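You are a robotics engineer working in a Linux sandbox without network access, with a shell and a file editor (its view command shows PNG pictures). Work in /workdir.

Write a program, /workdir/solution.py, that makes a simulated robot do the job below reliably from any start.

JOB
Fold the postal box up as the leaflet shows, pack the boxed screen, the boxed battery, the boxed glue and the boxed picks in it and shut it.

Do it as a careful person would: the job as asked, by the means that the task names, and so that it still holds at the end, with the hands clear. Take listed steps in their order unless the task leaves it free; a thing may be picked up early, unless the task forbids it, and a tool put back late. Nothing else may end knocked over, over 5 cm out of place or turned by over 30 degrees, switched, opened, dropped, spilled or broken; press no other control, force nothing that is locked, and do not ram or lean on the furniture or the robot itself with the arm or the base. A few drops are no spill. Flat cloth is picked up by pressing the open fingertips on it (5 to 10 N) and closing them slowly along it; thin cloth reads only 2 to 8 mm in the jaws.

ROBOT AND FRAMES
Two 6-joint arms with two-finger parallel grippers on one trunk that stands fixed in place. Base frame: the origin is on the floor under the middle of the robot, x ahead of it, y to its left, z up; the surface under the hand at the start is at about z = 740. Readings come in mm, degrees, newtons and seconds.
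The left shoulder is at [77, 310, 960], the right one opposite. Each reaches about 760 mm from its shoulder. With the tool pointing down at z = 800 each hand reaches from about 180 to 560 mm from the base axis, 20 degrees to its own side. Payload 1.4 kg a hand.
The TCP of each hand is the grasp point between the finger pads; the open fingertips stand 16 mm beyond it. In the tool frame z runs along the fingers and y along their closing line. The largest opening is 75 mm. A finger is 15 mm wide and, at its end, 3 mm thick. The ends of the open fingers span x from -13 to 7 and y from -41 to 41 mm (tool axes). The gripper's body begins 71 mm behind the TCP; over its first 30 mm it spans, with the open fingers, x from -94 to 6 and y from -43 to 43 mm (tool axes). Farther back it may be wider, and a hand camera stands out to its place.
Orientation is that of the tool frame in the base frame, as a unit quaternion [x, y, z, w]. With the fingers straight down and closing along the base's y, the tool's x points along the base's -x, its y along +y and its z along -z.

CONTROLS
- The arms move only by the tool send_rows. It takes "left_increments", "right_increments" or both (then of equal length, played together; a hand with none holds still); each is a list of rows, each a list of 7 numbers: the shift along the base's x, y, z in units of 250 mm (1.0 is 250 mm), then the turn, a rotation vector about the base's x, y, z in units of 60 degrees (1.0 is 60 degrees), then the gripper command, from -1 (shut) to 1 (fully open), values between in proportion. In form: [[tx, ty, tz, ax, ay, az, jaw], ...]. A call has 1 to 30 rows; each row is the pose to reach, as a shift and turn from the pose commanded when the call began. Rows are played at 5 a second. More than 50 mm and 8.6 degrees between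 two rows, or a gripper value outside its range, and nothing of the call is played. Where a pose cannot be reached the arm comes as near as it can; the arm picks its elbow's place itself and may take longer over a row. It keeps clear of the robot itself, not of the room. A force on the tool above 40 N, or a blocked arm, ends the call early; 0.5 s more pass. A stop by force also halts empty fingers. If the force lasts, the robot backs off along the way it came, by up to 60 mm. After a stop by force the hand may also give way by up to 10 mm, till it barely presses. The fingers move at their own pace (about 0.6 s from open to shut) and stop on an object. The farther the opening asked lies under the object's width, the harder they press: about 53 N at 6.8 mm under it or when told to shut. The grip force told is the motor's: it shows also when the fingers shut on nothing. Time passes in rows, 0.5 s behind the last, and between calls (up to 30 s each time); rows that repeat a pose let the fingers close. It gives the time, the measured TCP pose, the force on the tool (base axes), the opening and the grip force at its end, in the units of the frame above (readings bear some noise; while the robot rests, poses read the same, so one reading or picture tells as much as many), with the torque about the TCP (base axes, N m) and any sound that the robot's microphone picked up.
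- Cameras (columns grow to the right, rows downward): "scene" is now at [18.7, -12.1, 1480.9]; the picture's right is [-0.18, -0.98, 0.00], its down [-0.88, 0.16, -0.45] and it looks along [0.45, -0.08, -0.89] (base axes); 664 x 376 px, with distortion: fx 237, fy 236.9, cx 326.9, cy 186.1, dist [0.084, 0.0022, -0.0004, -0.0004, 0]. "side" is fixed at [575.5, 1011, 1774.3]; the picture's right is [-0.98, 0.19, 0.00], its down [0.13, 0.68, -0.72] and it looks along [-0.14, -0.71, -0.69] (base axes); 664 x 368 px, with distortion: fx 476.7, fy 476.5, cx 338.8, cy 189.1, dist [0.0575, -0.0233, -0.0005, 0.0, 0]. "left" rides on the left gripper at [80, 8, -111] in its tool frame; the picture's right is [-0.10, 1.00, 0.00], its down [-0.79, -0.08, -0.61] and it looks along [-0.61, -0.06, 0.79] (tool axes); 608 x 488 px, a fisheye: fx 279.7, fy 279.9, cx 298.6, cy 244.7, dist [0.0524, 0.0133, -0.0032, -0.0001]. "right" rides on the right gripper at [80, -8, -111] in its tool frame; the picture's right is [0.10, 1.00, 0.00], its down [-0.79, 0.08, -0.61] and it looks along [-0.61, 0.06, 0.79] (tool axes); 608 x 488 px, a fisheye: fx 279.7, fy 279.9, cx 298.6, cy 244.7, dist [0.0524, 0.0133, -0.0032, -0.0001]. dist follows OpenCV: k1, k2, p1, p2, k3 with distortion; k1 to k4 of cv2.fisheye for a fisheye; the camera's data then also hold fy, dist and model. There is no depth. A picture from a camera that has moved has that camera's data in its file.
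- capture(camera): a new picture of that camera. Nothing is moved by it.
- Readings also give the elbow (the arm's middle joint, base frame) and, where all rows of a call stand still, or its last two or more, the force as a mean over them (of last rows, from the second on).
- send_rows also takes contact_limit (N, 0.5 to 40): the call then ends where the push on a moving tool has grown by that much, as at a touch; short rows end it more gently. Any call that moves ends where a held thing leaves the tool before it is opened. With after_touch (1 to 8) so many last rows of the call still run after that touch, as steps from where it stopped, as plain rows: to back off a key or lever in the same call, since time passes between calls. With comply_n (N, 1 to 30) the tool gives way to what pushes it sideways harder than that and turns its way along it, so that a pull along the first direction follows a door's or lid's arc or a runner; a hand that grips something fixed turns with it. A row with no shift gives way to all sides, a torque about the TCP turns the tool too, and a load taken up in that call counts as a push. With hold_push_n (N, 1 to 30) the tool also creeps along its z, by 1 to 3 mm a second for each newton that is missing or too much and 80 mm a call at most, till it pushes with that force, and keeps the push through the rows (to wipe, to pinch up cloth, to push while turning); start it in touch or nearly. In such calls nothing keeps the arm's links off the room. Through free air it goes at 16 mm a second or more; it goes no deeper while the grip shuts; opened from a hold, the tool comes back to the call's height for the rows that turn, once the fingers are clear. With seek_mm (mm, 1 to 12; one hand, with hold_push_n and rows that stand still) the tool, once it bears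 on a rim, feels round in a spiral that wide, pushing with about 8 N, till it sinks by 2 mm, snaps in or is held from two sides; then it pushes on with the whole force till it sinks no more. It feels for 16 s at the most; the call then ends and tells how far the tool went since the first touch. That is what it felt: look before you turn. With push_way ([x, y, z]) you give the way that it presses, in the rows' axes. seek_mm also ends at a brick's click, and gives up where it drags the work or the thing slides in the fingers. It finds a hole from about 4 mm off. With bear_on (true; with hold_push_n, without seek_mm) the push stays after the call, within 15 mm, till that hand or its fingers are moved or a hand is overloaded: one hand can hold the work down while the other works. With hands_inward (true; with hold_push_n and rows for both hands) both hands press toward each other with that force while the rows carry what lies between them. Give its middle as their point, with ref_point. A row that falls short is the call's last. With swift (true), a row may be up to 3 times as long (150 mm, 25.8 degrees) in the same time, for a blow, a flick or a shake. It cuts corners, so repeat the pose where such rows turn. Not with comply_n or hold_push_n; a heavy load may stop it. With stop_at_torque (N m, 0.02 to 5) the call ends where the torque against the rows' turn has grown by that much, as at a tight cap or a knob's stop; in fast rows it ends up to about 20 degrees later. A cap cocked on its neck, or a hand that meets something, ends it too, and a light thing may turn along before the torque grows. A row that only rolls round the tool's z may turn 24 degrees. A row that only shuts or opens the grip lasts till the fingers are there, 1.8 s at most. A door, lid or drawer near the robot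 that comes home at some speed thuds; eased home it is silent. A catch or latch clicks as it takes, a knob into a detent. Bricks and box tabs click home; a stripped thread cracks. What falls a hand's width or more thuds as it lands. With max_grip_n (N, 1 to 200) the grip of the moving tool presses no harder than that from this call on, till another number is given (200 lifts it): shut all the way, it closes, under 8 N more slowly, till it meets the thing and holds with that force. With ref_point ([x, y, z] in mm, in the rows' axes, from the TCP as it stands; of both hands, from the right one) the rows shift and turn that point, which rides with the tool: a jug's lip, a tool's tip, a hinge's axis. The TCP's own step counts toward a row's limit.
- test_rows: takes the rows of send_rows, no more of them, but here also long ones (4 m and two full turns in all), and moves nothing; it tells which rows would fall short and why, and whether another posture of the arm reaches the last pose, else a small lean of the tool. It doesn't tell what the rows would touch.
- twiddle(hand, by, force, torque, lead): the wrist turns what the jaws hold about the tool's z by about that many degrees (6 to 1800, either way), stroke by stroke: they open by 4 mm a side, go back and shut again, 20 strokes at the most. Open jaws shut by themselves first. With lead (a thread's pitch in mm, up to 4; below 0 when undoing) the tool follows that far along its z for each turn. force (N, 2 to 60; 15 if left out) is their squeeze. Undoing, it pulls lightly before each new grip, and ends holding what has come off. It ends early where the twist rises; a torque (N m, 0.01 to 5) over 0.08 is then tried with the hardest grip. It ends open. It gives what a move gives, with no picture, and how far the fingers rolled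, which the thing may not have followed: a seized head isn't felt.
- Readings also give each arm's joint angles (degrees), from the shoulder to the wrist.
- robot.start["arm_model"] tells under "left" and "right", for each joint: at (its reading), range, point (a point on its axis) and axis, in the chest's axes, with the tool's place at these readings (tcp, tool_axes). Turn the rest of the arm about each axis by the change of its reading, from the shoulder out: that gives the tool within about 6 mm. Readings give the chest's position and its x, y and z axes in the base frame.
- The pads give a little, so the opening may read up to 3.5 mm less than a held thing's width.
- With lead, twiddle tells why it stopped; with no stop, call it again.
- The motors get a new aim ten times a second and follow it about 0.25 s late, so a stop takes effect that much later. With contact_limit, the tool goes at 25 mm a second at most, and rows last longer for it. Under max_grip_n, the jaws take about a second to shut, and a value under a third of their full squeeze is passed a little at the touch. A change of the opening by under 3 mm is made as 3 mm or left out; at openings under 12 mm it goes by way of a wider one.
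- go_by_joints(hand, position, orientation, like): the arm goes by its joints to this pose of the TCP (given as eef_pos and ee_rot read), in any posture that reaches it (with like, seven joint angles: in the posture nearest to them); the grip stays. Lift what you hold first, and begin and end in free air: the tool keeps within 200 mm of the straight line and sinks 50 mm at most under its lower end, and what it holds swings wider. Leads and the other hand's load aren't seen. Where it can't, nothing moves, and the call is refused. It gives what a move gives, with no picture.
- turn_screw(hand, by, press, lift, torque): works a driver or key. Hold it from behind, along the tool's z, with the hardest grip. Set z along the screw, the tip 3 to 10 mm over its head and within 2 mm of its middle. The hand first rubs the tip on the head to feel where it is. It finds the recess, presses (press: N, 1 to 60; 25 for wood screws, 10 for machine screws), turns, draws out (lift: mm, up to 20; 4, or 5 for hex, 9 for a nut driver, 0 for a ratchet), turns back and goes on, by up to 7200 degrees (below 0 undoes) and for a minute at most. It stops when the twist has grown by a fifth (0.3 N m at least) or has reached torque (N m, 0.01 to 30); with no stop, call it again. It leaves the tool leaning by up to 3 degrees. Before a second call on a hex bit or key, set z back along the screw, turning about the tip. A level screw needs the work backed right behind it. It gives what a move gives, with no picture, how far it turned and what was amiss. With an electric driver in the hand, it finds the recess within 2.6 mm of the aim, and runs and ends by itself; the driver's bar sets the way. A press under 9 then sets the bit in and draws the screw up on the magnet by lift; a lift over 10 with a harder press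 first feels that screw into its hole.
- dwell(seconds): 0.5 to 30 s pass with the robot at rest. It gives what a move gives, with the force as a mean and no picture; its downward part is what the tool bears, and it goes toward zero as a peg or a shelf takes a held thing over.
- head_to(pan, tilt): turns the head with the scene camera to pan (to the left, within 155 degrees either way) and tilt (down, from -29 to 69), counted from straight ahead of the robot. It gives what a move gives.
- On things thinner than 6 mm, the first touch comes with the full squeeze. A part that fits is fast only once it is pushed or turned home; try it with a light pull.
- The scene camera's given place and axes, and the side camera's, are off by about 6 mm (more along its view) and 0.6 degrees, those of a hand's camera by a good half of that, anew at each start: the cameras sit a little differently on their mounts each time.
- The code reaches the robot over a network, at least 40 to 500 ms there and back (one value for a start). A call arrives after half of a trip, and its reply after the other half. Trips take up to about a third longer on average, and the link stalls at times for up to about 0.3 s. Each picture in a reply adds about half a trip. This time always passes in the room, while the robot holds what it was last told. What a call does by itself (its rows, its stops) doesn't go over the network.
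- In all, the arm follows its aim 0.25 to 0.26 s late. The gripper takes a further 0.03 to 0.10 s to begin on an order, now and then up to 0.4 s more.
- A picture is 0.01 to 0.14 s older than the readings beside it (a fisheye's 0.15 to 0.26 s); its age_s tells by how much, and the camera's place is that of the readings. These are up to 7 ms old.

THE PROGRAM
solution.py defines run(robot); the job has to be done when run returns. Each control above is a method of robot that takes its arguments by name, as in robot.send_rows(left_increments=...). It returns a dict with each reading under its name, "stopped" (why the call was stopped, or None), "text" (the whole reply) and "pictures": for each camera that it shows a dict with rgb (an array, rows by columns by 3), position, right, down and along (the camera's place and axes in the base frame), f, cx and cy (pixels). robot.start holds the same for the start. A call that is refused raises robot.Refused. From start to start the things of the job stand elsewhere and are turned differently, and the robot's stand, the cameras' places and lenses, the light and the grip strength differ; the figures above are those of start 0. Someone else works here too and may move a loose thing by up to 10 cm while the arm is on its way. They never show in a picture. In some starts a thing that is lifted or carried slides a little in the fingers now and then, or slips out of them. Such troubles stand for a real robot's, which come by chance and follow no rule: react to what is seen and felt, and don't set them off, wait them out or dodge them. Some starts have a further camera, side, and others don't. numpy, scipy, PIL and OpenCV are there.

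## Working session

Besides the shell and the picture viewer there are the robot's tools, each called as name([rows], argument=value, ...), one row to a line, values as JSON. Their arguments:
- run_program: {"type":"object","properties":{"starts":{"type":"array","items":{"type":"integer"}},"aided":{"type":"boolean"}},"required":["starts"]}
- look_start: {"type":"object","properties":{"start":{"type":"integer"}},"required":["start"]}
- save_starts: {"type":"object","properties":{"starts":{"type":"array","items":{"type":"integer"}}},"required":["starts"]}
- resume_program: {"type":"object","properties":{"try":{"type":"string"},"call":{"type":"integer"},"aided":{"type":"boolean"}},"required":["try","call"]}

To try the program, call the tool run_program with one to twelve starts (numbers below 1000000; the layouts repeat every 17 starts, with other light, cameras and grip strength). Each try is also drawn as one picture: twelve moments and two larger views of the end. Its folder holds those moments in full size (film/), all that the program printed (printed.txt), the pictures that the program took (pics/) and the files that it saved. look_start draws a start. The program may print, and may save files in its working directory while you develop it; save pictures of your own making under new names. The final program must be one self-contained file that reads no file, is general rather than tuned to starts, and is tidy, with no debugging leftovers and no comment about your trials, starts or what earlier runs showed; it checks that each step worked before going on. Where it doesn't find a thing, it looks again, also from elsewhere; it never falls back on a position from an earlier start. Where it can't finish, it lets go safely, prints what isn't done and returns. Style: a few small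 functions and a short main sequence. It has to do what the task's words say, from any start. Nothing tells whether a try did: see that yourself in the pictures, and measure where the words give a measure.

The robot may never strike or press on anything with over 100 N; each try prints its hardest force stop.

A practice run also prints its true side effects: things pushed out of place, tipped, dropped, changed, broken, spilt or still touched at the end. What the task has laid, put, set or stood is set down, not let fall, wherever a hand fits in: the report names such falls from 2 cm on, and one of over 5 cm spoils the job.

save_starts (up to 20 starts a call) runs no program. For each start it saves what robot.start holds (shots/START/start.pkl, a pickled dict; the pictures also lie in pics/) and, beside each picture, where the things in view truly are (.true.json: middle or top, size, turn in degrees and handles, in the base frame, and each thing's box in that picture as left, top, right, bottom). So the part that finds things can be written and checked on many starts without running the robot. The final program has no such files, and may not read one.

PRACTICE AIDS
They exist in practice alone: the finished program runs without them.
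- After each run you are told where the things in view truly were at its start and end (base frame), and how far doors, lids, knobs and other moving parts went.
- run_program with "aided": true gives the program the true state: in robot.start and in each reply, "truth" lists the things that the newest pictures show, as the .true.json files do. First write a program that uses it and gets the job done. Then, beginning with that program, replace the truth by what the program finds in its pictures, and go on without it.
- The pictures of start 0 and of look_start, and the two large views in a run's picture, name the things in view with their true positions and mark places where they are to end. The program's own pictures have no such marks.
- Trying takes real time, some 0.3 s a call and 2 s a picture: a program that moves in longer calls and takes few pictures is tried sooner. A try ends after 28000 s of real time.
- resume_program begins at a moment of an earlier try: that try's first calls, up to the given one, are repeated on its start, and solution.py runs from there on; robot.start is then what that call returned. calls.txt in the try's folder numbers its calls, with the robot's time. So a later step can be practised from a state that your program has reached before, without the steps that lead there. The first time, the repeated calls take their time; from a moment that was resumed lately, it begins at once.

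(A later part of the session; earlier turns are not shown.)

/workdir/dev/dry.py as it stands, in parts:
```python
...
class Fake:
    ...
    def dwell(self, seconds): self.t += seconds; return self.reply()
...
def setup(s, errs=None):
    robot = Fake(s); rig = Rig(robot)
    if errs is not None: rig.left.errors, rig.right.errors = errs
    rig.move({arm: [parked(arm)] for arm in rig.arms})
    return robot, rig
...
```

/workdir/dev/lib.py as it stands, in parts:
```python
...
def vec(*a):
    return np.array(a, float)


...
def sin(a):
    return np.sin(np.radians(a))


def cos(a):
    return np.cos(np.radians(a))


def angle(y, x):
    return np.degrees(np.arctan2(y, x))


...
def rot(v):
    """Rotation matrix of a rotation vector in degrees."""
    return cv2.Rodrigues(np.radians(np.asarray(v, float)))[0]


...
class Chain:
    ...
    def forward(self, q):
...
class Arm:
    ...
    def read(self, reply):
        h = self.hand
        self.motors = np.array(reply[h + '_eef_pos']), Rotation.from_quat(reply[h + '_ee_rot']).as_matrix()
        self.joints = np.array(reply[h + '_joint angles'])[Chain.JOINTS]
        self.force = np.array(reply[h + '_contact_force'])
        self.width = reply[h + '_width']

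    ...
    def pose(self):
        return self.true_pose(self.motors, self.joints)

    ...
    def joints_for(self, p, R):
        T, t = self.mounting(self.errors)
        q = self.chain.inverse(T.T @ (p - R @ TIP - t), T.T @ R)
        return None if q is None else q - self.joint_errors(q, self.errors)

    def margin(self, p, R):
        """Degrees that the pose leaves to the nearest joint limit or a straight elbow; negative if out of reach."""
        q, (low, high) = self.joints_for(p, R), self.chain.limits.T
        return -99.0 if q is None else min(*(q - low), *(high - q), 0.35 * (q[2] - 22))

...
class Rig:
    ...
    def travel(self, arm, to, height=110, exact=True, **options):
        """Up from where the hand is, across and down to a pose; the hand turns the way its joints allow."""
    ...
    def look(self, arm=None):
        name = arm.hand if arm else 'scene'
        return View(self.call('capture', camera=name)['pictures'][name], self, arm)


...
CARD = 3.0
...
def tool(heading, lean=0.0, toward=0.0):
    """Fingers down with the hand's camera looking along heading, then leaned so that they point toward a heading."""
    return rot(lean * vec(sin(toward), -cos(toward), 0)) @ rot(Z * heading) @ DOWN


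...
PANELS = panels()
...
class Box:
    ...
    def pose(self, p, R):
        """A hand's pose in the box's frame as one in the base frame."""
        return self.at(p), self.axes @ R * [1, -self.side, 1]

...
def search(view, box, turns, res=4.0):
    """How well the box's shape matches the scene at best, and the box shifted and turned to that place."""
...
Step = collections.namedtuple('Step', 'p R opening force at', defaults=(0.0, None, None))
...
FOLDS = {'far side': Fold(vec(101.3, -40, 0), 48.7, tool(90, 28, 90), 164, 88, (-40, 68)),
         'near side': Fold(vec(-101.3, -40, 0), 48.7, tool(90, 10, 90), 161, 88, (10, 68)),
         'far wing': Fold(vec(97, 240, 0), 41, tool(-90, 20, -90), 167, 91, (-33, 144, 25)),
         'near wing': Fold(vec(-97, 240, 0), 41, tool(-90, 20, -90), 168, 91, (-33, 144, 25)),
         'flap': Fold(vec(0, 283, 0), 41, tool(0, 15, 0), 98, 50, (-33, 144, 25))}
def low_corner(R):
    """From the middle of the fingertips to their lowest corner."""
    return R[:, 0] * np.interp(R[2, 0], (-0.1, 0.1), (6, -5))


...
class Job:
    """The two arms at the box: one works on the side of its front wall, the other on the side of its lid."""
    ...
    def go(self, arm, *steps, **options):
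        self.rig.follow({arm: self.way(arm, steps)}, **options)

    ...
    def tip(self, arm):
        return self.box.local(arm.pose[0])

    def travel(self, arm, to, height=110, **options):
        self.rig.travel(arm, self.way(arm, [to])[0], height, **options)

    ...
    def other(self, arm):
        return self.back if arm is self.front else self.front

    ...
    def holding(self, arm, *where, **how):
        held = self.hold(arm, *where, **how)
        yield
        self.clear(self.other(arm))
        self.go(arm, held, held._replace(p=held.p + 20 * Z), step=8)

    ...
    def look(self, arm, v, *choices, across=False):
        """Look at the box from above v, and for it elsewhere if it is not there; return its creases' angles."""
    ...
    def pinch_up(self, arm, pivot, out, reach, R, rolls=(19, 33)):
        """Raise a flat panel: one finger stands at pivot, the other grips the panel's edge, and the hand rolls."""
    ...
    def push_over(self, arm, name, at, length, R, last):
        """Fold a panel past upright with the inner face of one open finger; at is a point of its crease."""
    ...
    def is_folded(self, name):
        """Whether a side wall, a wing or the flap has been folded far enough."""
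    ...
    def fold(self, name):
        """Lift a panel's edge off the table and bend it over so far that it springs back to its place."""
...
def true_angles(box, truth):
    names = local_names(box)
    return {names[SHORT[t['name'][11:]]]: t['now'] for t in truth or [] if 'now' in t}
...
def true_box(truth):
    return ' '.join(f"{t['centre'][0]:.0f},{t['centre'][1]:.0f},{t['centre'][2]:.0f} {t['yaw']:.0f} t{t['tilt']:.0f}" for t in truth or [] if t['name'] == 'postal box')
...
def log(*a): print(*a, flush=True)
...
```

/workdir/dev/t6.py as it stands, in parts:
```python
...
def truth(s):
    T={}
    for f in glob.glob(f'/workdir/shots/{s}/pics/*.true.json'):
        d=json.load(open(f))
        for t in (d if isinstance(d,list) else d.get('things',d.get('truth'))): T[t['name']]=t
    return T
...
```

```bash
cd /workdir/dev; cat p_see.py p_pack.py
```

```text
# ---------------------------------------------------------------- seeing the box

def card_map(view, x, y):
    """The table from above: 1 where it is bright and bluer than the wood, else 0."""
    top = view.from_above(x, y, TABLE + CARD) + 1
    near = top[(x > 300) & (x < 600)].reshape(-1, 3)
    warmth = near[:, 0] / near[:, 2] * (near[:, 1] > np.median(near[:, 1]) * 0.7)
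    wood = np.median(near[warmth > np.percentile(warmth, 60)], 0)
    tint = np.log(top[..., 2] / top[..., 0]) - np.log(wood[2] / wood[0])
    return (np.clip((tint - 0.1) / 0.15, 0, 1) * (top[..., 2] > wood[2])).astype(np.float32)


def search(view, box, turns, res=4.0):
    """How well the box's shape matches the scene at best, and the box shifted and turned to that place."""
    x, y = np.arange(-60, 900, res), np.arange(-640, 640, res)
    card, best = card_map(view, x, y), (-1, box)
    for turn in turns:
        turned, inside = box.changed(turn=Z * turn), np.zeros((151, 151), np.uint8)
        middle = turned.at(70 * Y)
        for name in PANELS:
            rays = turned.at(turned.on(name, BORDERS[name][0])) - view.place
            shape = view.place + rays * (TABLE + CARD - view.place[2]) / rays[:, 2:] - middle
            cv2.fillConvexPoly(inside, np.round(shape[:, 1::-1] / res + 75).astype(np.int32), 1)
        rim = cv2.dilate(inside, np.ones((9, 9))) - inside
        score = cv2.matchTemplate(card, (inside / inside.sum() - rim / rim.sum()).astype(np.float32), cv2.TM_CCORR)
        i, j = np.unravel_index(score.argmax(), score.shape)
        if score[i, j] > best[0]:
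            best = score[i, j], turned.changed(vec(x[i + 75], y[j + 75], TABLE) - middle)
    return best


def register(view, box, loose=(), reaches=(12, 7, 4, 3)):
    """Fit the box's pose and its loose creases to a picture; return the box and the share of its edges that fit."""
    spread = np.r_[8, 8, 1.2, 0.3, 0.3, 3, [12] * len(loose)]
    moved = lambda x: box.changed(x[:3], x[3:6], {name: box.angles[name] + a for name, a in zip(loose, x[6:])})
    x = np.zeros(len(spread))
    for reach in reaches:
        edges = moved(x).edges(view.place)
        ok, uv, n = find_edges(view, *moved(x).placed(edges), reach)
        if ok.sum() < 20:
            return box, 0.0
        miss = lambda x: ((view.project(moved(x).placed(edges)[0][ok]) - uv) * n).sum(1)
        soft = lambda d, scale: np.sign(d) * scale * np.sqrt(np.log1p((d / scale) ** 2))
        x = least_squares(lambda x: np.r_[soft(miss(x), reach / 4) * 0.3, x / spread], x, x_scale=spread, max_nfev=6).x
    in_sight = np.isfinite(edge_profiles(view, *moved(x).placed(edges), 1)[2]).all(1)
    return moved(x), (np.abs(miss(x)) < 1.5).sum() / max(in_sight.sum(), 40)


def shapes(ranges):
    """Every combination of angles; ranges gives them for each crease, or for a tuple of creases that bend alike."""
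    groups = [(names,) if isinstance(names, str) else names for names in ranges]
    return [{name: a for names, a in zip(groups, angles) for name in names} for angles in itertools.product(*ranges.values())]


def best_shape(view, box, choices):
    """Of some choices of angles, the one whose edges show best; those near the box's own are preferred."""
    carried = set(choices[0])
    for name in PANELS:
        if PANELS[name][0] in carried:
            carried.add(name)

    def score(angles):
        bent = box.changed(angles=angles)
        edges = bent.edges(view.place, sorted(carried))
        drop = edge_profiles(view, *bent.placed(edges), 1)[2] if edges else np.empty((0, 1))
        drop = drop[np.isfinite(drop).all(1)].max(1)
        surprise = max(abs(a - box.angles[name]) for name, a in angles.items())
        return np.clip(drop / 0.1, 0, 1).sum() / (len(drop) + 8) - min(0.003 * surprise, 0.1) - 0.1 * (surprise > 95)

    return max(choices, key=score)


def perceive(view, box, choices):
    """The box as a picture shows it, with the best of each list of choices, and the share of its edges that fit."""
    box = register(view, box)[0]
    for some in choices:
        box = box.changed(angles=best_shape(view, box, some))
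    return register(view, box, [name for name in PANELS if box.angles[name]], (5, 3, 3))


def ajar(view, box):
    """The box with its lid held a little open, as three sharp lines show it: the wall top's and the flap's two."""
    blue = view.rgb[..., 2].astype(np.float32)

    def best(boxes, name, v, outward):
        strips = np.stack(np.broadcast_arrays(np.arange(-70, 11, 4), v + outward * vec(-2, -1, 1, 2)[:, None], 0), -1)
        return max(boxes, key=lambda box: np.median(vec(1, 1, -1, -1) @ view.sample(blue, box.at(box.on(name, strips)))))

    box = best([box.changed(box.axes[:, 1] * v) for v in np.arange(-25, 10, 0.5)], 'top', -137.5, -1)
    box = best([box.changed(angles=dict(back=90, lid=a)) for a in np.arange(38, 72, 0.25)], 'flap', 282, -1)
    return best([box.changed(angles=dict(flap=a)) for a in range(90)], 'flap', 324, 1)


# ---------------------------------------------------------------- moving things

def slide(rig, paths, press):
    """Draw something flat over the table under the shut fingertips; paths holds each arm's points and its turn."""
    poses = {arm: [(p - low_corner(Q), Q) for p in points for Q in [arm.eased(p, R)]] for arm, (points, R) in paths.items()}
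    ways = {arm: points[-1] - points[0] for arm, (points, _) in paths.items()}
    longest = np.linalg.norm(list(ways.values()), axis=1).max()
    press = {arm: max(press * np.linalg.norm(way) / longest, 2.5) for arm, way in ways.items()}
    pull = {arm: 0.55 * press[arm] * way / max(np.linalg.norm(way), 5) for arm, way in ways.items()}
    for arm, ((p, R), *_) in poses.items():
        rig.travel(arm, (p + 15 * Z, R, 0), 80, max_grip_n=40, rest=2)
    rig.follow({arm: [way[0], arm.pressing(*way[0], -press[arm] * Z)] for arm, way in poses.items()}, step=8)
    for first in (1, -1, -1):
        rig.follow({arm: [arm.pressing(*pose, pull[arm] - press[arm] * Z) for pose in way[first:]] for arm, way in poses.items()}, step=12)
        lag = {arm: (way[-1][0] - arm.pose[0]) * [1, 1, 0] for arm, way in poses.items()}
        log(f'[{rig.robot.n}] slide', *[f'{arm.hand} way {(way[-1][0] - way[0][0])[:2]} lag {way[-1][0] - arm.pose[0]} F {arm.force}' for arm, way in poses.items()])
        if np.abs(list(lag.values())).max() < 3:
            break
        pull = {arm: pull[arm] + 0.2 * lag[arm].clip(-10, 10) for arm in poses}
    ends = {arm: (way[-1][0] - lag[arm], way[-1][1]) for arm, way in poses.items()}
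    rig.follow({arm: [arm.pressing(p, R, -press[arm] * Z), (p, R), (p + 20 * Z, R)] for arm, (p, R) in ends.items()}, step=8)


def patch(item, spot, room=True):
    """The rectangle that an item takes up, with or without room for the fingers."""
    return tuple(spot[:2]), (item.size[0] + 12 * room, item.size[1] + 28 * room), spot[3]


def swept(blanks):
    """The rectangles that the blank passes over on its way through spots, and that the hands need at the last."""
    sizes = [(305, 515)] * (len(blanks) - 2) + [(350, 550), (150, 710)]
    return [(tuple(placed(70 * Y, b)[:2]), size, b[2]) for b, size in zip([*blanks[1:], blanks[-1]], sizes)]


def overlaps(rectangle, others):
    return any(cv2.rotatedRectangleIntersection(rectangle, other)[0] for other in others)


def peer(rig, arm, p, distance, height):
    """Bring a hand's camera to look at a point."""
    heading = arm.bearing(p)
    poses = [(p - R @ vec(30, 0, distance), R) for R in (tool(heading, lean, heading) for lean in range(0, 61, 4))]
    rig.travel(arm, (*max(poses, key=lambda pose: min(arm.margin(*pose), 12)), 75), height, rest=3)


def grips(arm, item, spots):
    """Hand poses that hold an item the same way at each of its spots, or None."""
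    for lean in (0, 6, 12, 18, 24, -6, -12, -18):
        poses = []
        for s in spots:
            turns = [tool(h, lean, h) for h in (s[3], s[3] + 180)]
            options = [(s[:3] + (item.size[2] - 11) * Z - low_corner(R) * Z, R) for R in turns]
            poses.append(max(options, key=lambda o: min(arm.margin(*o), arm.margin(o[0] + 55 * Z, o[1]))))
        if all(arm.margin(p + z * Z, R) > 6 for p, R in poses for z in (0, 55)):
            return poses


class Packer:
    """Finds the items, keeps them out of the way and puts them into the box."""

    def __init__(self, job):
        self.job, self.rig, self.spots = job, job.rig, {}

    def arm_for(self, item):
        return self.rig.left if self.spots[item][1] > 0 else self.rig.right

    def others(self, item):
        return [patch(other, spot) for other, spot in self.spots.items() if other is not item]

    def scan(self, wanted):
        """Look over the table from above till the wanted items are found."""
        wanted = list(wanted)
        for arm in self.rig.arms:
            for x, y in ((380, 380), (620, 380), (260, 300), (450, 560), (300, 500), (560, 220), (340, 150), (420, 0)):
                if not any(item.hand == arm.hand for item in wanted):
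                    break
                near = vec(x, y * arm.side, TABLE)
                peer(self.rig, arm, near, 250, self.job.headroom)
                view = self.rig.look(arm)
                for item in list(wanted):
                    miss, spot = find_item(view, item, near, 300, 1.5)
                    report_item(self, 'scan', item, miss, spot)
                    if miss < 3:
                        self.spots[item] = spot
                        wanted.remove(item)
        if wanted:
            raise Halt(f'the boxed {wanted[0].name} is not to be found')

    def sight(self, arm, item):
        """Look for an item from where the hand is, else from farther off; return how far it is from where it was."""
        near = self.spots[item]
        miss, spot = find_item(self.rig.look(arm), item, near, 190)
        report_item(self, 'close', item, miss, spot)
        if miss < 2.5:
            self.spots[item] = spot
            return np.linalg.norm((spot - near)[:2]) + abs(wrap(2 * (spot[3] - near[3]))) / 2
        self.scan([item])
        return np.inf

    def draw_near(self, arm, item):
        """Slide an item that lies too far off toward the arm, past the others."""
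        peer(self.rig, arm, self.spots[item][:3], 130, 70)
        if self.sight(arm, item) > 40:
            return
        spot, base = self.spots[item], arm.chain.points[0] * [1, 1, 0] + TABLE * Z
        taken = self.others(item) + [(tuple(self.job.box.at(70 * Y)[:2]), (260, 540), self.job.box.turn)]

        def cost(goal):
            path = np.linspace(spot, np.r_[goal, spot[3]], 12)
            return np.linalg.norm(goal - spot[:3]) + 100 * sum(overlaps(patch(item, s), taken) for s in path)

        goal = min((base + r * vec(cos(a), arm.side * sin(a), 0) for a in range(-6, 36, 3) for r in (450, 470, 490)), key=cost)
        on_top = item.size[2] * Z - 4 * unit(goal - spot[:3])
        slide(self.rig, {arm: (np.linspace(spot[:3], goal, 6) + on_top, tool(arm.bearing(goal) + 80 * arm.side))}, 7)
        self.spots[item] = np.r_[goal, spot[3]]

    def pick(self, arm, item, goal):
        """Grip an item so that it can be set down at goal; return the hand's poses here and there."""
        opening = min(item.size[1] + 24, 75)
        for _ in range(8):
            poses = grips(arm, item, [self.spots[item], goal])
            if not poses:
                self.draw_near(arm, item)
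                continue
            self.rig.travel(arm, (poses[0][0] + 45 * Z, poses[0][1], opening), 60, rest=2)
            poses = self.sight(arm, item) < 25 and grips(arm, item, [self.spots[item], goal])
            if not poses:
                continue
            p, R = poses[0]
            self.rig.travel(arm, (p + 22 * Z, R), 0)
            self.rig.follow({arm: [(p, R)]}, step=8, rest=1)
            self.rig.follow({arm: [(p, R, 0)]}, rest=6, max_grip_n=14)
            log(f'[{self.rig.robot.n}] grip {item.name} w {arm.width} err', arm.pose[0] - p, 'lean', angle(np.hypot(*R[:2, 2]), -R[2, 2]).round())
            if -7 < arm.width - item.size[1] < 2.5:
                return poses
            self.let_go(arm, opening)
        raise Halt(f'the boxed {item.name} cannot be gripped')

    def let_go(self, arm, opening):
        p, R = arm.pose
        self.rig.follow({arm: [(p, R, opening)] * 4 + [(p + 25 * Z, R), (p + 55 * Z, R)]}, step=10)

    def put(self, arm, item, p, R):
        self.rig.follow({arm: [(p + 25 * Z, R)]}, step=15, carrying=True)
        self.rig.follow({arm: [(p, R), arm.pressing(p, R, -2 * Z)]}, step=6, rest=1, carrying=True)
        log(f'[{self.rig.robot.n}] put {item.name} w {arm.width} err', arm.pose[0] - p, arm.force)
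        self.let_go(arm, item.size[1] + 6)

    def free_spot(self, arm, item, taken):
        """A place out of the way, and as near the robot as may be, so that it leaves room for the next item."""
        for turn, x, y in itertools.product((0, 90), range(300, 600, 15), range(300, 525, 15)):
            spot = vec(x + item.size[turn // 90] / 2, y * arm.side, TABLE, turn)
            if not overlaps(patch(item, spot), taken + self.others(item)) and grips(arm, item, [spot]):
                return spot
        raise Halt(f'there is no room for the boxed {item.name}')

    @contextlib.contextmanager
    def carrying(self, arm, item, goal):
        """Pick an item up for the way to goal and look for it afterward; put it back if the way is barred."""
        (p, R), there = self.pick(arm, item, goal)
        try:
            yield there
        except Slipped as trouble:
            log('slipped', trouble)
            self.spots[item] = np.r_[arm.pose[0][:2], TABLE, 0]
            self.let_go(arm, 75)
        except Halt:
            self.rig.travel(arm, (p + 28 * Z, R), self.job.headroom, carrying=True)
            self.put(arm, item, p, R)
            raise
        self.sight(arm, item)

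    def make_room(self, taken):
        """Set aside the items that lie within the rectangles taken; return whether there were any."""
        self.scan([item for item in ITEMS if item not in self.spots])
        for moves in range(12):
            in_way = [item for item, spot in self.spots.items() if overlaps(patch(item, spot, False), taken)]
            if not in_way:
                return moves > 0
            item = min(in_way, key=lambda item: self.spots[item][0])
            arm = self.arm_for(item)
            goal = self.free_spot(arm, item, taken)
            self.job.clear(self.job.other(arm))
            with self.carrying(arm, item, goal) as (p, R):
                self.rig.travel(arm, (p + 28 * Z, R), 38, carrying=True)
                self.put(arm, item, p, R)
                self.spots[item] = goal
        raise Halt('there is no room to fold the postal box')

    def centre(self):
        """Slide the box with both hands to where they reach all of it; return whether anything had to be moved."""
        job, moved, slack, before = self.job, False, 5, 0
        for k in range(9):
            spot, ends = job.box.spot, {job.front: -45, job.back: 265}
            off = vec(*(job.home - spot)[:2], wrap(job.home[2] - spot[2]))
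            moved |= self.make_room(swept(np.linspace(spot, spot + off, 5)))
            shifts = np.array([placed(v * Y, job.home) - placed(v * Y, spot) for v in ends.values()])
            if (np.abs(shifts[:, :2]) - k // 2 <= ((7, 15), (15, 15))).all():
                return moved
            slack, before = max(slack + 2 * np.sign((shifts * before).sum()), 0), shifts
            gain, paths, moved = 1.05 + slack / np.linalg.norm(shifts, axis=1).max(), {}, True
            for arm, v in ends.items():
                u = np.clip(345 - job.box.at(v * Y)[0], -55, 55)
                points = [placed(vec(-u * job.box.side, v, CARD), s) for s in np.linspace(spot, spot + gain * off, 5)]
                paths[arm] = np.array(points), tool(0, 22, -90 * arm.side)
                job.clear(arm)
            log('centre from', spot, 'off', off, 'shifts', shifts[:, :2].ravel())
            slide(self.rig, paths, 12)
            job.box = job.box.changed(off * [1, 1, 0], Z * off[2])
            job.look(job.front, -60)
        raise Halt('the postal box cannot be slid within reach')

    def place_for(self, item):
        u, v, turn = item.place
        return np.r_[self.job.box.at((u, v, CARD)), self.job.box.turn + turn]

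    def is_packed(self, item):
        off = self.spots[item] - self.place_for(item)
        return np.linalg.norm(off[:2]) < 12 and abs(wrap(2 * off[3])) < 20

    def pack(self, item):
        job, arm = self.job, self.arm_for(item)
        job.clear(job.other(arm))
        if arm is job.back:
            job.park(arm)
        with self.carrying(arm, item, self.place_for(item)) as (p, R):
            self.rig.travel(arm, (p + 75 * Z, arm.eased(p + 75 * Z, R)), job.headroom if arm is job.back else 75, rest=2, carrying=True)
            view = job.see(arm)
            if not view:
                raise Halt('the postal box is not where it was')
            miss, spot = find_item(view, item, arm.pose[0] - (item.size[2] - 11) * Z)
            report_item(self, f'held at {arm.pose[0]}', item, miss, spot)
            spot = spot if miss < 2.5 else np.r_[arm.pose[0], angle(R[1, 0], R[0, 0])]
            goal = self.place_for(item)
            T = rot(Z * wrap(2 * (goal[3] - spot[3])) / 2)
            p, R = np.r_[(goal[:3] + T @ (arm.pose[0] - spot[:3]))[:2], p[2]], T @ R
            self.rig.follow({arm: [(p + 60 * Z, R)]}, step=15, carrying=True)
            self.put(arm, item, p, R)
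            self.spots[item] = goal

    def is_shut(self):
        """Whether the lid hides all items and lies level."""
        job = self.job
        job.hover(job.front, -90)
        view = self.rig.look(job.front)
        log('hidden?', [round(find_item(view, item, self.spots[item])[0], 1) for item in ITEMS])
        if any(find_item(view, item, self.spots[item])[0] < 3 for item in ITEMS):
            job.box.angles['flap'] = min(job.box.angles['flap'], 55)
            job.lid_slope()
            return False
        job.look(job.front, -90, shapes({'back': [88], 'lid': range(50, 99, 2), 'flap': [85]}))
        return job.see(job.front, least=0.74) and job.box.angles['back'] + job.box.angles['lid'] > 176
```

```bash
cd /workdir/dev; cat > k1.py <<'E'
from dry import *
for s in (0, 4):
    robot, rig = setup(s); T = truth(s); b = T['postal box']
    job = Job(rig, vec(393, 28 * (1 if s == 0 else -1), 180 if s == 0 else 0)); arm = job.front
    for name in ('far side', 'near side'):
        f = FOLDS[name]; out = PANELS[name][1]
        print(s, name, 'rows v-lean, cols crease lean 0,-8,-16,-24,-32,-40')
        for vl in (0, 10, 20, 28):
            row = []
            for cl in (0, -8, -16, -24, -32, -40):
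                R = rot(np.cross(out, Z) * cl) @ tool(90, vl, 90); m = 99; xs = 999
                for a in (120, 140, 172):
                    along, up = out * cos(a) + Z * sin(a), Z * cos(a) - out * sin(a)
                    p = f.at + (Z - up) * CARD / 2 + along * (f.length - 11)
                    mid = p - low_corner(R) - R[:, 1] * np.sign(R[:, 1] @ out) * 37.5
                    P, Q = job.box.pose(mid, R); m = min(m, arm.margin(P, Q))
                    if m > 0.3:
                        q = arm.joints_for(P, Q); xs = min(xs, arm.chain.forward(q)[0][0])
                row.append(f'{m:5.1f}/{xs:.0f}')
            print('  ', vl, *row)
E
./py k1.py
```

```text
0 far side rows v-lean, cols crease lean 0,-8,-16,-24,-32,-40
   0  16.7/419  11.0/422 -99.0/999 -99.0/999 -99.0/999 -99.0/999
   10  20.0/420  14.9/422   7.8/425 -99.0/999 -99.0/999 -99.0/999
   20  23.1/420  18.5/422  12.6/426  -1.2/999 -99.0/999 -99.0/999
   28  25.2/420  20.9/423  15.7/426   8.6/429 -99.0/999 -99.0/999
0 near side rows v-lean, cols crease lean 0,-8,-16,-24,-32,-40
   0  25.0/346  28.0/344  30.7/341  33.1/337  35.2/333  37.0/328
   10  27.9/347  30.9/344  33.6/341  36.1/337  38.3/332  36.8/327
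   20  30.8/347  33.8/344  36.5/341  39.0/337  33.3/332  27.7/327
   28  32.8/347  35.7/345  38.5/341  33.6/337  27.3/333  21.6/327
4 far side rows v-lean, cols crease lean 0,-8,-16,-24,-32,-40
   0  16.7/420  11.0/422 -99.0/999 -99.0/999 -99.0/999 -99.0/999
   10  19.9/420  14.9/422   7.8/425 -99.0/999 -99.0/999 -99.0/999
   20  23.1/420  18.5/423  12.6/426  -1.3/999 -99.0/999 -99.0/999
   28  25.2/420  20.9/423  15.6/426   8.5/430 -99.0/999 -99.0/999
4 near side rows v-lean, cols crease lean 0,-8,-16,-24,-32,-40
   0  25.0/346  28.0/344  30.7/341  33.1/337  35.2/333  37.0/328
   10  27.9/347  30.9/344  33.6/341  36.1/337  38.3/333  36.7/327
   20  30.8/347  33.8/345  36.5/341  39.0/337  33.3/333  27.7/327
   28  32.8/347  35.7/345  38.5/341  33.6/337  27.3/333  21.6/328
```

```bash
cd /workdir/dev; cat build.py; cat > e38.py <<'E'
NOTES = True
_note = note
DWELL = [0]
def note(job, arm, text, cams=None):
    if text == 'pushed':
        _note(job, arm, text)
        if DWELL[0]:
            job.rig.robot.dwell(seconds=DWELL[0]); _note(job, arm, 'dwelt')
def main(robot, state):
    first, job, packer = state; rig = job.rig; rig.robot = robot
    name = 'near side'; fold, out = FOLDS[name], PANELS[name][1]; arm = job.front
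    job.is_folded(name)
    job.pinch_up(arm, fold.at - 12.5 * out + CARD * Z, out, fold.length + 12.5, fold.R)
    job.box.angles[name] = 14
    job.is_folded(name)
    for dw in (0, 0, 0, 25, 0):
        DWELL[0] = dw
        with job.holding(job.other(arm), *fold.held):
            job.push_over(arm, name, fold.at, fold.length, fold.R, 130)
        job.box.angles[name] = 72
        job.is_folded(name)
E
python3 build.py e38.py 072_start40 1
```

```text
#!/usr/bin/env python3
"""build.py exp.py [run_dir checkpoint_name] -> ../solution.py"""
import sys, base64, pickle, os
os.chdir('/workdir/dev')
parts = [p for p in open('PARTS').read().split()]
src = ''.join(open(p).read() for p in parts) + open('d_dev.py').read() + '\n' + open(sys.argv[1]).read()
ck = ''
if len(sys.argv) > 2:
    raw = open(f'/workdir/runs/{sys.argv[2]}/ck_{sys.argv[3]}.pkl', 'rb').read()
    ck = base64.b64encode(raw).decode(); print('resume try', sys.argv[2], 'call', pickle.loads(raw)[0])
src += f'\nCHECKPOINT = {ck!r}\n'
compile(src, 'solution.py', 'exec')
open('/workdir/solution.py', 'w').write(src)
open('/workdir/dev/lib.py', 'w').write(''.join(open(p).read() for p in parts) + open('d_dev.py').read())
resume try 072_start40 call 137
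```

resume_program(try="072_start40", call=137, aided=true)

```text
start 40: the program ran to its end; ended at 634 s after 81 calls; force stops 0; side effects: none; picture: runs/074_start40/film.png
truly, at the start (base frame, mm): postal box middle [397.0, -106.0, 741.0], turned 23.0 degrees; boxed screen middle [341.0, 384.0, 749.0], turned -171.0 degrees; postal box inside top [396.0, -105.0, 743.0], turned 23.0 degrees; boxed battery middle [573.0, 420.0, 749.0], turned 26.0 degrees; boxed glue middle [325.0, -366.0, 750.0], turned 112.0 degrees; boxed picks middle [583.0, -312.0, 748.0], turned -54.0 degrees; postal box left front ear middle [324.0, -255.0, 741.0], turned to -0.0 degrees (shut 90.0, open 0.0); postal box left side middle [281.0, -156.0, 741.0], turned to 0.0 degrees (shut 90.0, open 0.0); postal box front wall middle [439.0, -203.0, 741.0], turned to -0.0 degrees (shut 90.0, open 0.0); postal box wall top middle [450.0, -228.0, 741.0], turned to -0.0 degrees (shut 90.0, open 0.0); postal box inner wall middle [460.0, -253.0, 741.0], turned to -0.0 degrees (shut 90.0, open 0.0); postal box left back ear middle [240.0, -60.0, 741.0], turned to 0.0 degrees (shut 90.0, open 0.0); postal box back wall middle [355.0, -9.0, 741.0], turned to -0.0 degrees (shut 90.0, open 0.0); postal box right front ear middle [555.0, -155.0, 741.0], turned to -0.0 degrees (shut 90.0, open 0.0); postal box right side middle [512.0, -56.0, 741.0], turned to 0.0 degrees (shut 90.0, open 0.0); postal box right back ear middle [470.0, 40.0, 741.0], turned to 0.0 degrees (shut 90.0, open 0.0)
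truly, at the end (base frame, mm): postal box middle [392.0, -36.0, 742.0], turned -2.0 degrees; boxed screen middle [376.0, 447.0, 749.0], turned 90.0 degrees; postal box inside top [392.0, -34.0, 743.0], turned -2.0 degrees; boxed battery middle [573.0, 420.0, 749.0], turned 26.0 degrees; boxed glue middle [325.0, -366.0, 750.0], turned 112.0 degrees; boxed picks middle [583.0, -312.0, 748.0], turned -54.0 degrees; postal box lid flap middle [404.0, 266.0, 742.0], turned to 0.0 degrees (shut 90.0, open 0.0); postal box lid middle [400.0, 170.0, 741.0], turned to -0.0 degrees (shut 90.0, open 0.0); postal box right side middle [497.0, -40.0, 765.0], turned to 81.4 degrees (shut 90.0, open 0.0); postal box front wall middle [388.0, -142.0, 742.0], turned to 0.0 degrees (shut 90.0, open 0.0); postal box left lid wing middle [285.0, 178.0, 742.0], turned to 0.0 degrees (shut 90.0, open 0.0); postal box right front ear middle [495.0, -147.0, 765.0], turned to -3.1 degrees (shut 90.0, open 0.0); postal box wall top middle [387.0, -169.0, 742.0], turned to -0.0 degrees (shut 90.0, open 0.0); postal box right lid wing middle [515.0, 169.0, 742.0], turned to 0.0 degrees (shut 90.0, open 0.0); postal box inner wall middle [386.0, -196.0, 742.0], turned to -0.0 degrees (shut 90.0, open 0.0); postal box left side middle [267.0, -31.0, 742.0], turned to 0.5 degrees (shut 90.0, open 0.0)
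truly, parts that move: postal box left front ear turns from 90 (shut) to 0 (open) degrees: -0 at the start, -0 to 0.1 on the way, 0 at the end; postal box left side turns from 90 (shut) to 0 (open) degrees: 0 at the start, 0 to 0.5 on the way, 0.5 at the end; postal box front wall turns from 90 (shut) to 0 (open) degrees: -0 at the start, -0 to -0 on the way, 0 at the end; postal box wall top turns from 90 (shut) to 0 (open) degrees: -0 at the start, -0 to -0 on the way, -0 at the end; postal box inner wall turns from 90 (shut) to 0 (open) degrees: -0 at the start, -0 to -0 on the way, -0 at the end; postal box left back ear turns from 90 (shut) to 0 (open) degrees: 0 at the start, 0 to 1.1 on the way, 1 at the end; postal box back wall turns from 90 (shut) to 0 (open) degrees: -0 at the start, -0 to -0 on the way, 0 at the end; postal box right front ear turns from 90 (shut) to 0 (open) degrees: -0 at the start, -5.2 to -0 on the way, -3.1 at the end
```

```bash
cd /workdir/dev; W=200 ./lg
```

```text
074_start40
[139] look r [387.6 -30.3] -2.4 q0.91 | 395,-34,742 -3 t0 | NS 0/0 NFE 0 NBE 0
[151] look r [385.4 -30.5] -2.3 q0.87 | 393,-33,742 -3 t0 | NS 1/0 NFE 0 NBE 0
[158] pushed: tip [-22.6 -29.4  41.4] F [-1.3 -1.   1. ] w 75.1 g 0 | 393,-34,741 -3 t0 | FBE -3 FS 82 NBE 1
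[164] look r [384.6 -30.3] -2.1 q0.90 | 393,-34,742 -3 t0 | NS 0/0 NFE 0 NBE 0
[171] pushed: tip [-22.9 -29.5  41.4] F [-0.9 -0.5  0. ] w 74.5 g 0 | 393,-34,741 -3 t0 | FBE -3 FS 82 NBE 1
[177] look r [385.5 -31.6] -2.1 q0.92 | 393,-34,742 -3 t0 | NS 1/0 NFE 0 NBE 0
[184] pushed: tip [-23.3 -30.1  41.3] F [-0.3 -0.4  1.1] w 74.8 g 0 | 393,-35,741 -2 t0 | FBE -3 FS 82 NBE 1
[190] look r [385.1 -31.5] -2.0 q0.92 | 393,-35,742 -2 t0 | NS 1/0 NFE 0 NBE 0
[197] pushed: tip [-22.2 -29.1  41.4] F [-0.7 -0.  -0.1] w 74.8 g 0 | 393,-35,741 -2 t0 | FBE -3 FS 81 NBE 1
[199] dwelt: tip [-22.2 -29.1  41.4] F [-0.7 -0.  -0.1] w 74.8 g 0 | 393,-35,741 -2 t0 | FBE -3 FS 81 NBE 1
[205] look r [384.3 -32.2] -1.8 q0.93 | 392,-35,742 -2 t0 | NS 1/0 NFE 0 NBE 0
[212] pushed: tip [-22.6 -29.2  41.3] F [-1.3 -1.1 -0.1] w 75.1 g 0 | 392,-36,741 -2 t0 | FBE -3 FS 81 NBE 1
[218] look r [384.5 -33. ] -1.7 q0.92 | 392,-36,742 -2 t0 | NS 2/0 NFE 0 NBE 0
```

```bash
cd /workdir/dev; cat > pin.py <<'E'
import sys, re, glob
for d in sorted(glob.glob(f'/workdir/runs/{sys.argv[1]}_start*')):
    L = open(d + '/log.txt').read().split('\n'); step = ''; cur = []; out = {}
    for l in L:
        m = re.search(r'== (\d+) (.*)', l)
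        if m: step = m[2].replace('fold the ', '')
        m = re.search(r'(landed|closed|roll \d+).*tip \[(.*?)\] F \[(.*?)\] w ([\d.]+)', l)
        if m: cur.append((m[1], float(m[4]), [float(x) for x in m[2].split()], [float(x) for x in m[3].split()]))
        elif cur and ' look ' in l:
            res = l.split('|')[-1].split()[:2]
            out.setdefault(step, []).append('(' + ' '.join(f'{w:.0f}' for k, w, *_ in cur if k != 'landed') + f' z{cur[1][2][2]:.0f} F{cur[1][3][2]:.0f})' + (res[1].split('/')[-1] if len(res) > 1 else '?')); cur = []
    print(d[-2:], ' | '.join(k[:9] + ' ' + ' '.join(v) for k, v in out.items() if len(sys.argv) < 3 or any(a in k for a in sys.argv[2:])))
E
./py pin.py 072 side; ./py pin.py 072 wing;  ./py pin.py 072 flap front back
```

```text
34 far side (57 54 59 50 z-4 F27)19 | near side (58 55 56 49 z-0 F26)19
35 far side (56 48 57 50 z-3 F27)18 | near side (59 57 56 50 z-1 F28)19
36 far side (56 54 46 45 z-3 F27)18 | near side (58 56 56 48 z-0 F28)18
37 far side (58 49 58 51 z-3 F26)18 | near side (57 55 54 47 z-1 F24)18
38 far side (54 46 57 49 z-4 F28)17 | near side (56 55 52 46 z-2 F25)17
39 far side (59 56 57 50 z-6 F28)22 | near side (57 56 56 49 z-1 F27)21
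40 far side (59 50 61 54 z-3 F27)1 | near side (54 53 53 45 z-0 F28)15
41 far side (57 55 56 52 z-3 F28)22 | near side (59 58 58 53 z-1 F27)21
42 far side (57 55 58 50 z-2 F27)21 | near side (56 54 54 49 z-1 F25)18
43 far side (55 47 59 50 z-3 F26)2 | near side (57 50 49 41 z-1 F23)9
44 far side (56 49 58 51 z-4 F28)17 | near side (59 57 58 50 z-0 F27)22
45 far side (55 53 55 48 z-2 F26)18 | near side (61 53 57 51 z-1 F26)15
34 far wing (50 43 51 41 z-2 F25)2 | near wing (47 40 42 35 z0 F25)2 (44 43 40 37 z0 F24)17
35 far wing (46 36 43 35 z-2 F26)4 | near wing (45 43 39 37 z1 F25)15
36 far wing (49 42 38 38 z0 F28)16 | near wing (49 40 48 42 z2 F26)17
37 far wing (50 43 38 31 z-1 F26)1 (51 44 53 44 z-1 F27)1 (51 44 38 37 z-1 F26)16 | near wing (46 44 41 38 z2 F20)17
38 far wing (44 43 44 38 z-2 F29)19 | near wing (44 43 42 37 z1 F23)15
39 far wing (50 48 47 39 z-3 F22)22 | near wing (48 41 44 41 z0 F25)15
40 
41 far wing (51 49 50 42 z-2 F28)23 | near wing (51 49 51 46 z0 F25)22
42 far wing (50 48 48 39 z-0 F28)10 | near wing (51 49 54 46 z1 F28)18
43 
44 far wing (48 41 49 42 z-2 F28)1 (50 42 50 43 z-1 F27)21 | near wing (51 49 50 43 z1 F23)22
45 far wing (44 43 38 37 z-1 F28)18 | near wing (45 44 42 38 z1 F26)16
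34 raise the (57 51 52 48 z-1 F26)6 | raise the (46 45 45 38 z-1 F24)19 | flap (42 39 40 36 z-0 F26)22
35 raise the (56 49 48 47 z-2 F27)4 | raise the (46 42 45 38 z-1 F27)18 | flap (44 38 40 35 z-1 F26)23
36 raise the (55 49 50 48 z-1 F27)3 | raise the (48 46 47 39 z1 F27)20 | flap (48 42 44 36 z-0 F28)30
37 raise the (58 51 52 48 z-1 F25)4 | raise the (46 45 46 39 z0 F26)20 | flap (47 43 46 39 z0 F25)30
38 raise the (57 48 55 46 z-2 F26)5 | raise the (46 38 46 40 z-1 F26)17 | flap (49 43 45 37 z-0 F28)28
39 raise the (61 57 56 53 z-3 F28)12 | raise the (47 46 46 42 z-2 F27)21 | flap (44 42 44 37 z-0 F20)31
40 raise the (59 51 52 48 z-2 F27)4
41 raise the (59 55 57 51 z-2 F26)11 | raise the (47 46 47 42 z-0 F27)23 | flap (56 48 50 42 z-1 F28)32
42 raise the (60 56 58 52 z-2 F27)10 | raise the (50 48 49 41 z-0 F26)23 | flap (54 48 53 44 z-0 F29)27
43 raise the (57 50 53 48 z-2 F24)6 (55 48 50 47 z-2 F26)13 (52 46 49 45 z-2 F26)11 (50 45 48 45 z-2 F26)12 (53 45 51 44 z-2 F26)16
44 raise the (60 53 55 48 z-2 F28)8 | raise the (49 42 46 43 z-2 F28)17 | flap (53 47 48 41 z-1 F28)28
45 raise the (57 52 51 49 z-1 F26)8 | raise the (48 47 48 40 z-1 F27)20 | flap (49 43 42 34 z-0 F29)24
```

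```bash
cd /workdir/dev; cat > e39.py <<'E'
NOTES = True
def pinch(self, arm, pivot, out, reach, R, grip, inward, name):
    def step(roll, span, opening, force=None):
        T = rot(np.cross(out, Z) * roll)
        return Step(pivot + T @ (out * span / 2 - low_corner(R)), T @ R, opening, force, pivot + out * span * 0.35 * (roll < 0))
    def tell(t):
        p, Q = arm.pose; q = self.box.axes.T @ Q; k = np.sign(q[:, 1] @ out)
        tips = [self.tip(arm) + low_corner(q * [1, -self.box.side, 1]) + s * k * q[:, 1] * arm.width / 2 for s in (-1, 1)]
        self.rig.look(arm); a = true_angles(self.box, self.rig.robot.truth).get(name)
        print(f'{t}: pivot {tips[0][[0, 2]]} edge {tips[1][[0, 2]]} roll {angle(k * q[2, 1], abs(q[0, 1])):.1f} w {arm.width:.1f} g {self.rig.robot.last[arm.hand + "_finger_force"]:.0f} F {self.box.axes.T @ arm.force} true {a} {true_box(self.rig.robot.truth)}')
    span, flat = reach + 5, -3
    landed = step(flat, span, span)
    self.travel(arm, landed._replace(p=landed.p + 35 * Z))
    self.go(arm, landed, step(flat, span, span, -22 * Z), step=8)
    tell('landed')
    self.go(arm, step(flat, span, 0, -22 * Z), rest=5, max_grip_n=grip)
    tell('closed')
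    width = arm.width
    pivot = pivot + out * ((self.tip(arm) - step(flat, width, 0).p) @ out)
    for a in (0, 3, 6, 10, 15, 20):
        self.go(arm, step(a, width, width - 8, -24 * Z - inward * out), step=8)
        tell(f'roll {a}')
    span = width + 6
    self.go(arm, *[step(a, span, span, -12 * Z) for a in (20, 20, 10, 0)], step=8)
    landed = step(-1, span, span)
    self.go(arm, landed, landed._replace(p=landed.p + 35 * Z), step=8)
def main(robot, state):
    first, job, packer = state; rig = job.rig; rig.robot = robot
    for name, grip, inward in (('near side', 14, 0), ('near side', 14, 6), ('near wing', 14, 0), ('near wing', 14, 6), ('far wing', 14, 0), ('far wing', 14, 6)):
        fold, out = FOLDS[name], PANELS[name][1]; arm = job.front if 'side' in name else job.back
        job.is_folded(name)
        print('--', name, grip, inward)
        pinch(job, arm, fold.at - 12.5 * out + CARD * Z, out, fold.length + 12.5, fold.R, grip, inward, name)
E
python3 build.py e39.py 072_start40 1
```

```text
resume try 072_start40 call 137
```

resume_program(try="072_start40", call=137, aided=true)

```text
start 40: the program ran to its end; ended at 546 s after 127 calls; force stops 0; side effects: none; picture: runs/075_start40/film.png
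truly, at the start (base frame, mm): postal box middle [397.0, -106.0, 741.0], turned 23.0 degrees; boxed screen middle [341.0, 384.0, 749.0], turned -171.0 degrees; postal box inside top [396.0, -105.0, 743.0], turned 23.0 degrees; boxed battery middle [573.0, 420.0, 749.0], turned 26.0 degrees; boxed glue middle [325.0, -366.0, 750.0], turned 112.0 degrees; boxed picks middle [583.0, -312.0, 748.0], turned -54.0 degrees; postal box left front ear middle [324.0, -255.0, 741.0], turned to -0.0 degrees (shut 90.0, open 0.0); postal box left side middle [281.0, -156.0, 741.0], turned to 0.0 degrees (shut 90.0, open 0.0); postal box front wall middle [439.0, -203.0, 741.0], turned to -0.0 degrees (shut 90.0, open 0.0); postal box wall top middle [450.0, -228.0, 741.0], turned to -0.0 degrees (shut 90.0, open 0.0); postal box inner wall middle [460.0, -253.0, 741.0], turned to -0.0 degrees (shut 90.0, open 0.0); postal box left back ear middle [240.0, -60.0, 741.0], turned to 0.0 degrees (shut 90.0, open 0.0); postal box back wall middle [355.0, -9.0, 741.0], turned to -0.0 degrees (shut 90.0, open 0.0); postal box right front ear middle [555.0, -155.0, 741.0], turned to -0.0 degrees (shut 90.0, open 0.0); postal box right side middle [512.0, -56.0, 741.0], turned to 0.0 degrees (shut 90.0, open 0.0); postal box right back ear middle [470.0, 40.0, 741.0], turned to 0.0 degrees (shut 90.0, open 0.0)
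truly, at the end (base frame, mm): postal box middle [388.0, -31.0, 742.0], turned -2.0 degrees; boxed screen middle [376.0, 447.0, 749.0], turned 90.0 degrees; postal box inside top [389.0, -30.0, 743.0], turned -2.0 degrees; boxed battery middle [573.0, 420.0, 749.0], turned 26.0 degrees; boxed glue middle [325.0, -366.0, 750.0], turned 112.0 degrees; boxed picks middle [583.0, -312.0, 748.0], turned -54.0 degrees; postal box right lid wing middle [511.0, 174.0, 745.0], turned to 11.8 degrees (shut 90.0, open 0.0); postal box lid middle [395.0, 175.0, 741.0], turned to 0.0 degrees (shut 90.0, open 0.0); postal box lid flap middle [399.0, 271.0, 742.0], turned to 0.1 degrees (shut 90.0, open 0.0); postal box right back ear middle [498.0, 70.0, 765.0], turned to -3.1 degrees (shut 90.0, open 0.0); postal box back wall middle [392.0, 74.0, 742.0], turned to -0.0 degrees (shut 90.0, open 0.0); postal box inner wall middle [383.0, -191.0, 742.0], turned to -0.0 degrees (shut 90.0, open 0.0); postal box wall top middle [384.0, -165.0, 742.0], turned to -0.0 degrees (shut 90.0, open 0.0); postal box left lid wing middle [280.0, 182.0, 744.0], turned to 7.2 degrees (shut 90.0, open 0.0); postal box front wall middle [385.0, -137.0, 742.0], turned to 0.0 degrees (shut 90.0, open 0.0); postal box right side middle [494.0, -35.0, 765.0], turned to 81.4 degrees (shut 90.0, open 0.0)
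truly, parts that move: postal box left front ear turns from 90 (shut) to 0 (open) degrees: -0 at the start, -0 to -0 on the way, 0 at the end; postal box left side turns from 90 (shut) to 0 (open) degrees: 0 at the start, 0 to 26.8 on the way, 7.9 at the end; postal box front wall turns from 90 (shut) to 0 (open) degrees: -0 at the start, -0 to -0 on the way, 0 at the end; postal box wall top turns from 90 (shut) to 0 (open) degrees: -0 at the start, -0 to -0 on the way, -0 at the end; postal box inner wall turns from 90 (shut) to 0 (open) degrees: -0 at the start, -0 to -0 on the way, -0 at the end; postal box left back ear turns from 90 (shut) to 0 (open) degrees: 0 at the start, 0 to 1.1 on the way, 1 at the end; postal box back wall turns from 90 (shut) to 0 (open) degrees: -0 at the start, -0 to -0 on the way, -0 at the end; postal box right front ear turns from 90 (shut) to 0 (open) degrees: -0 at the start, -3.2 to -0 on the way, -3.1 at the end
```

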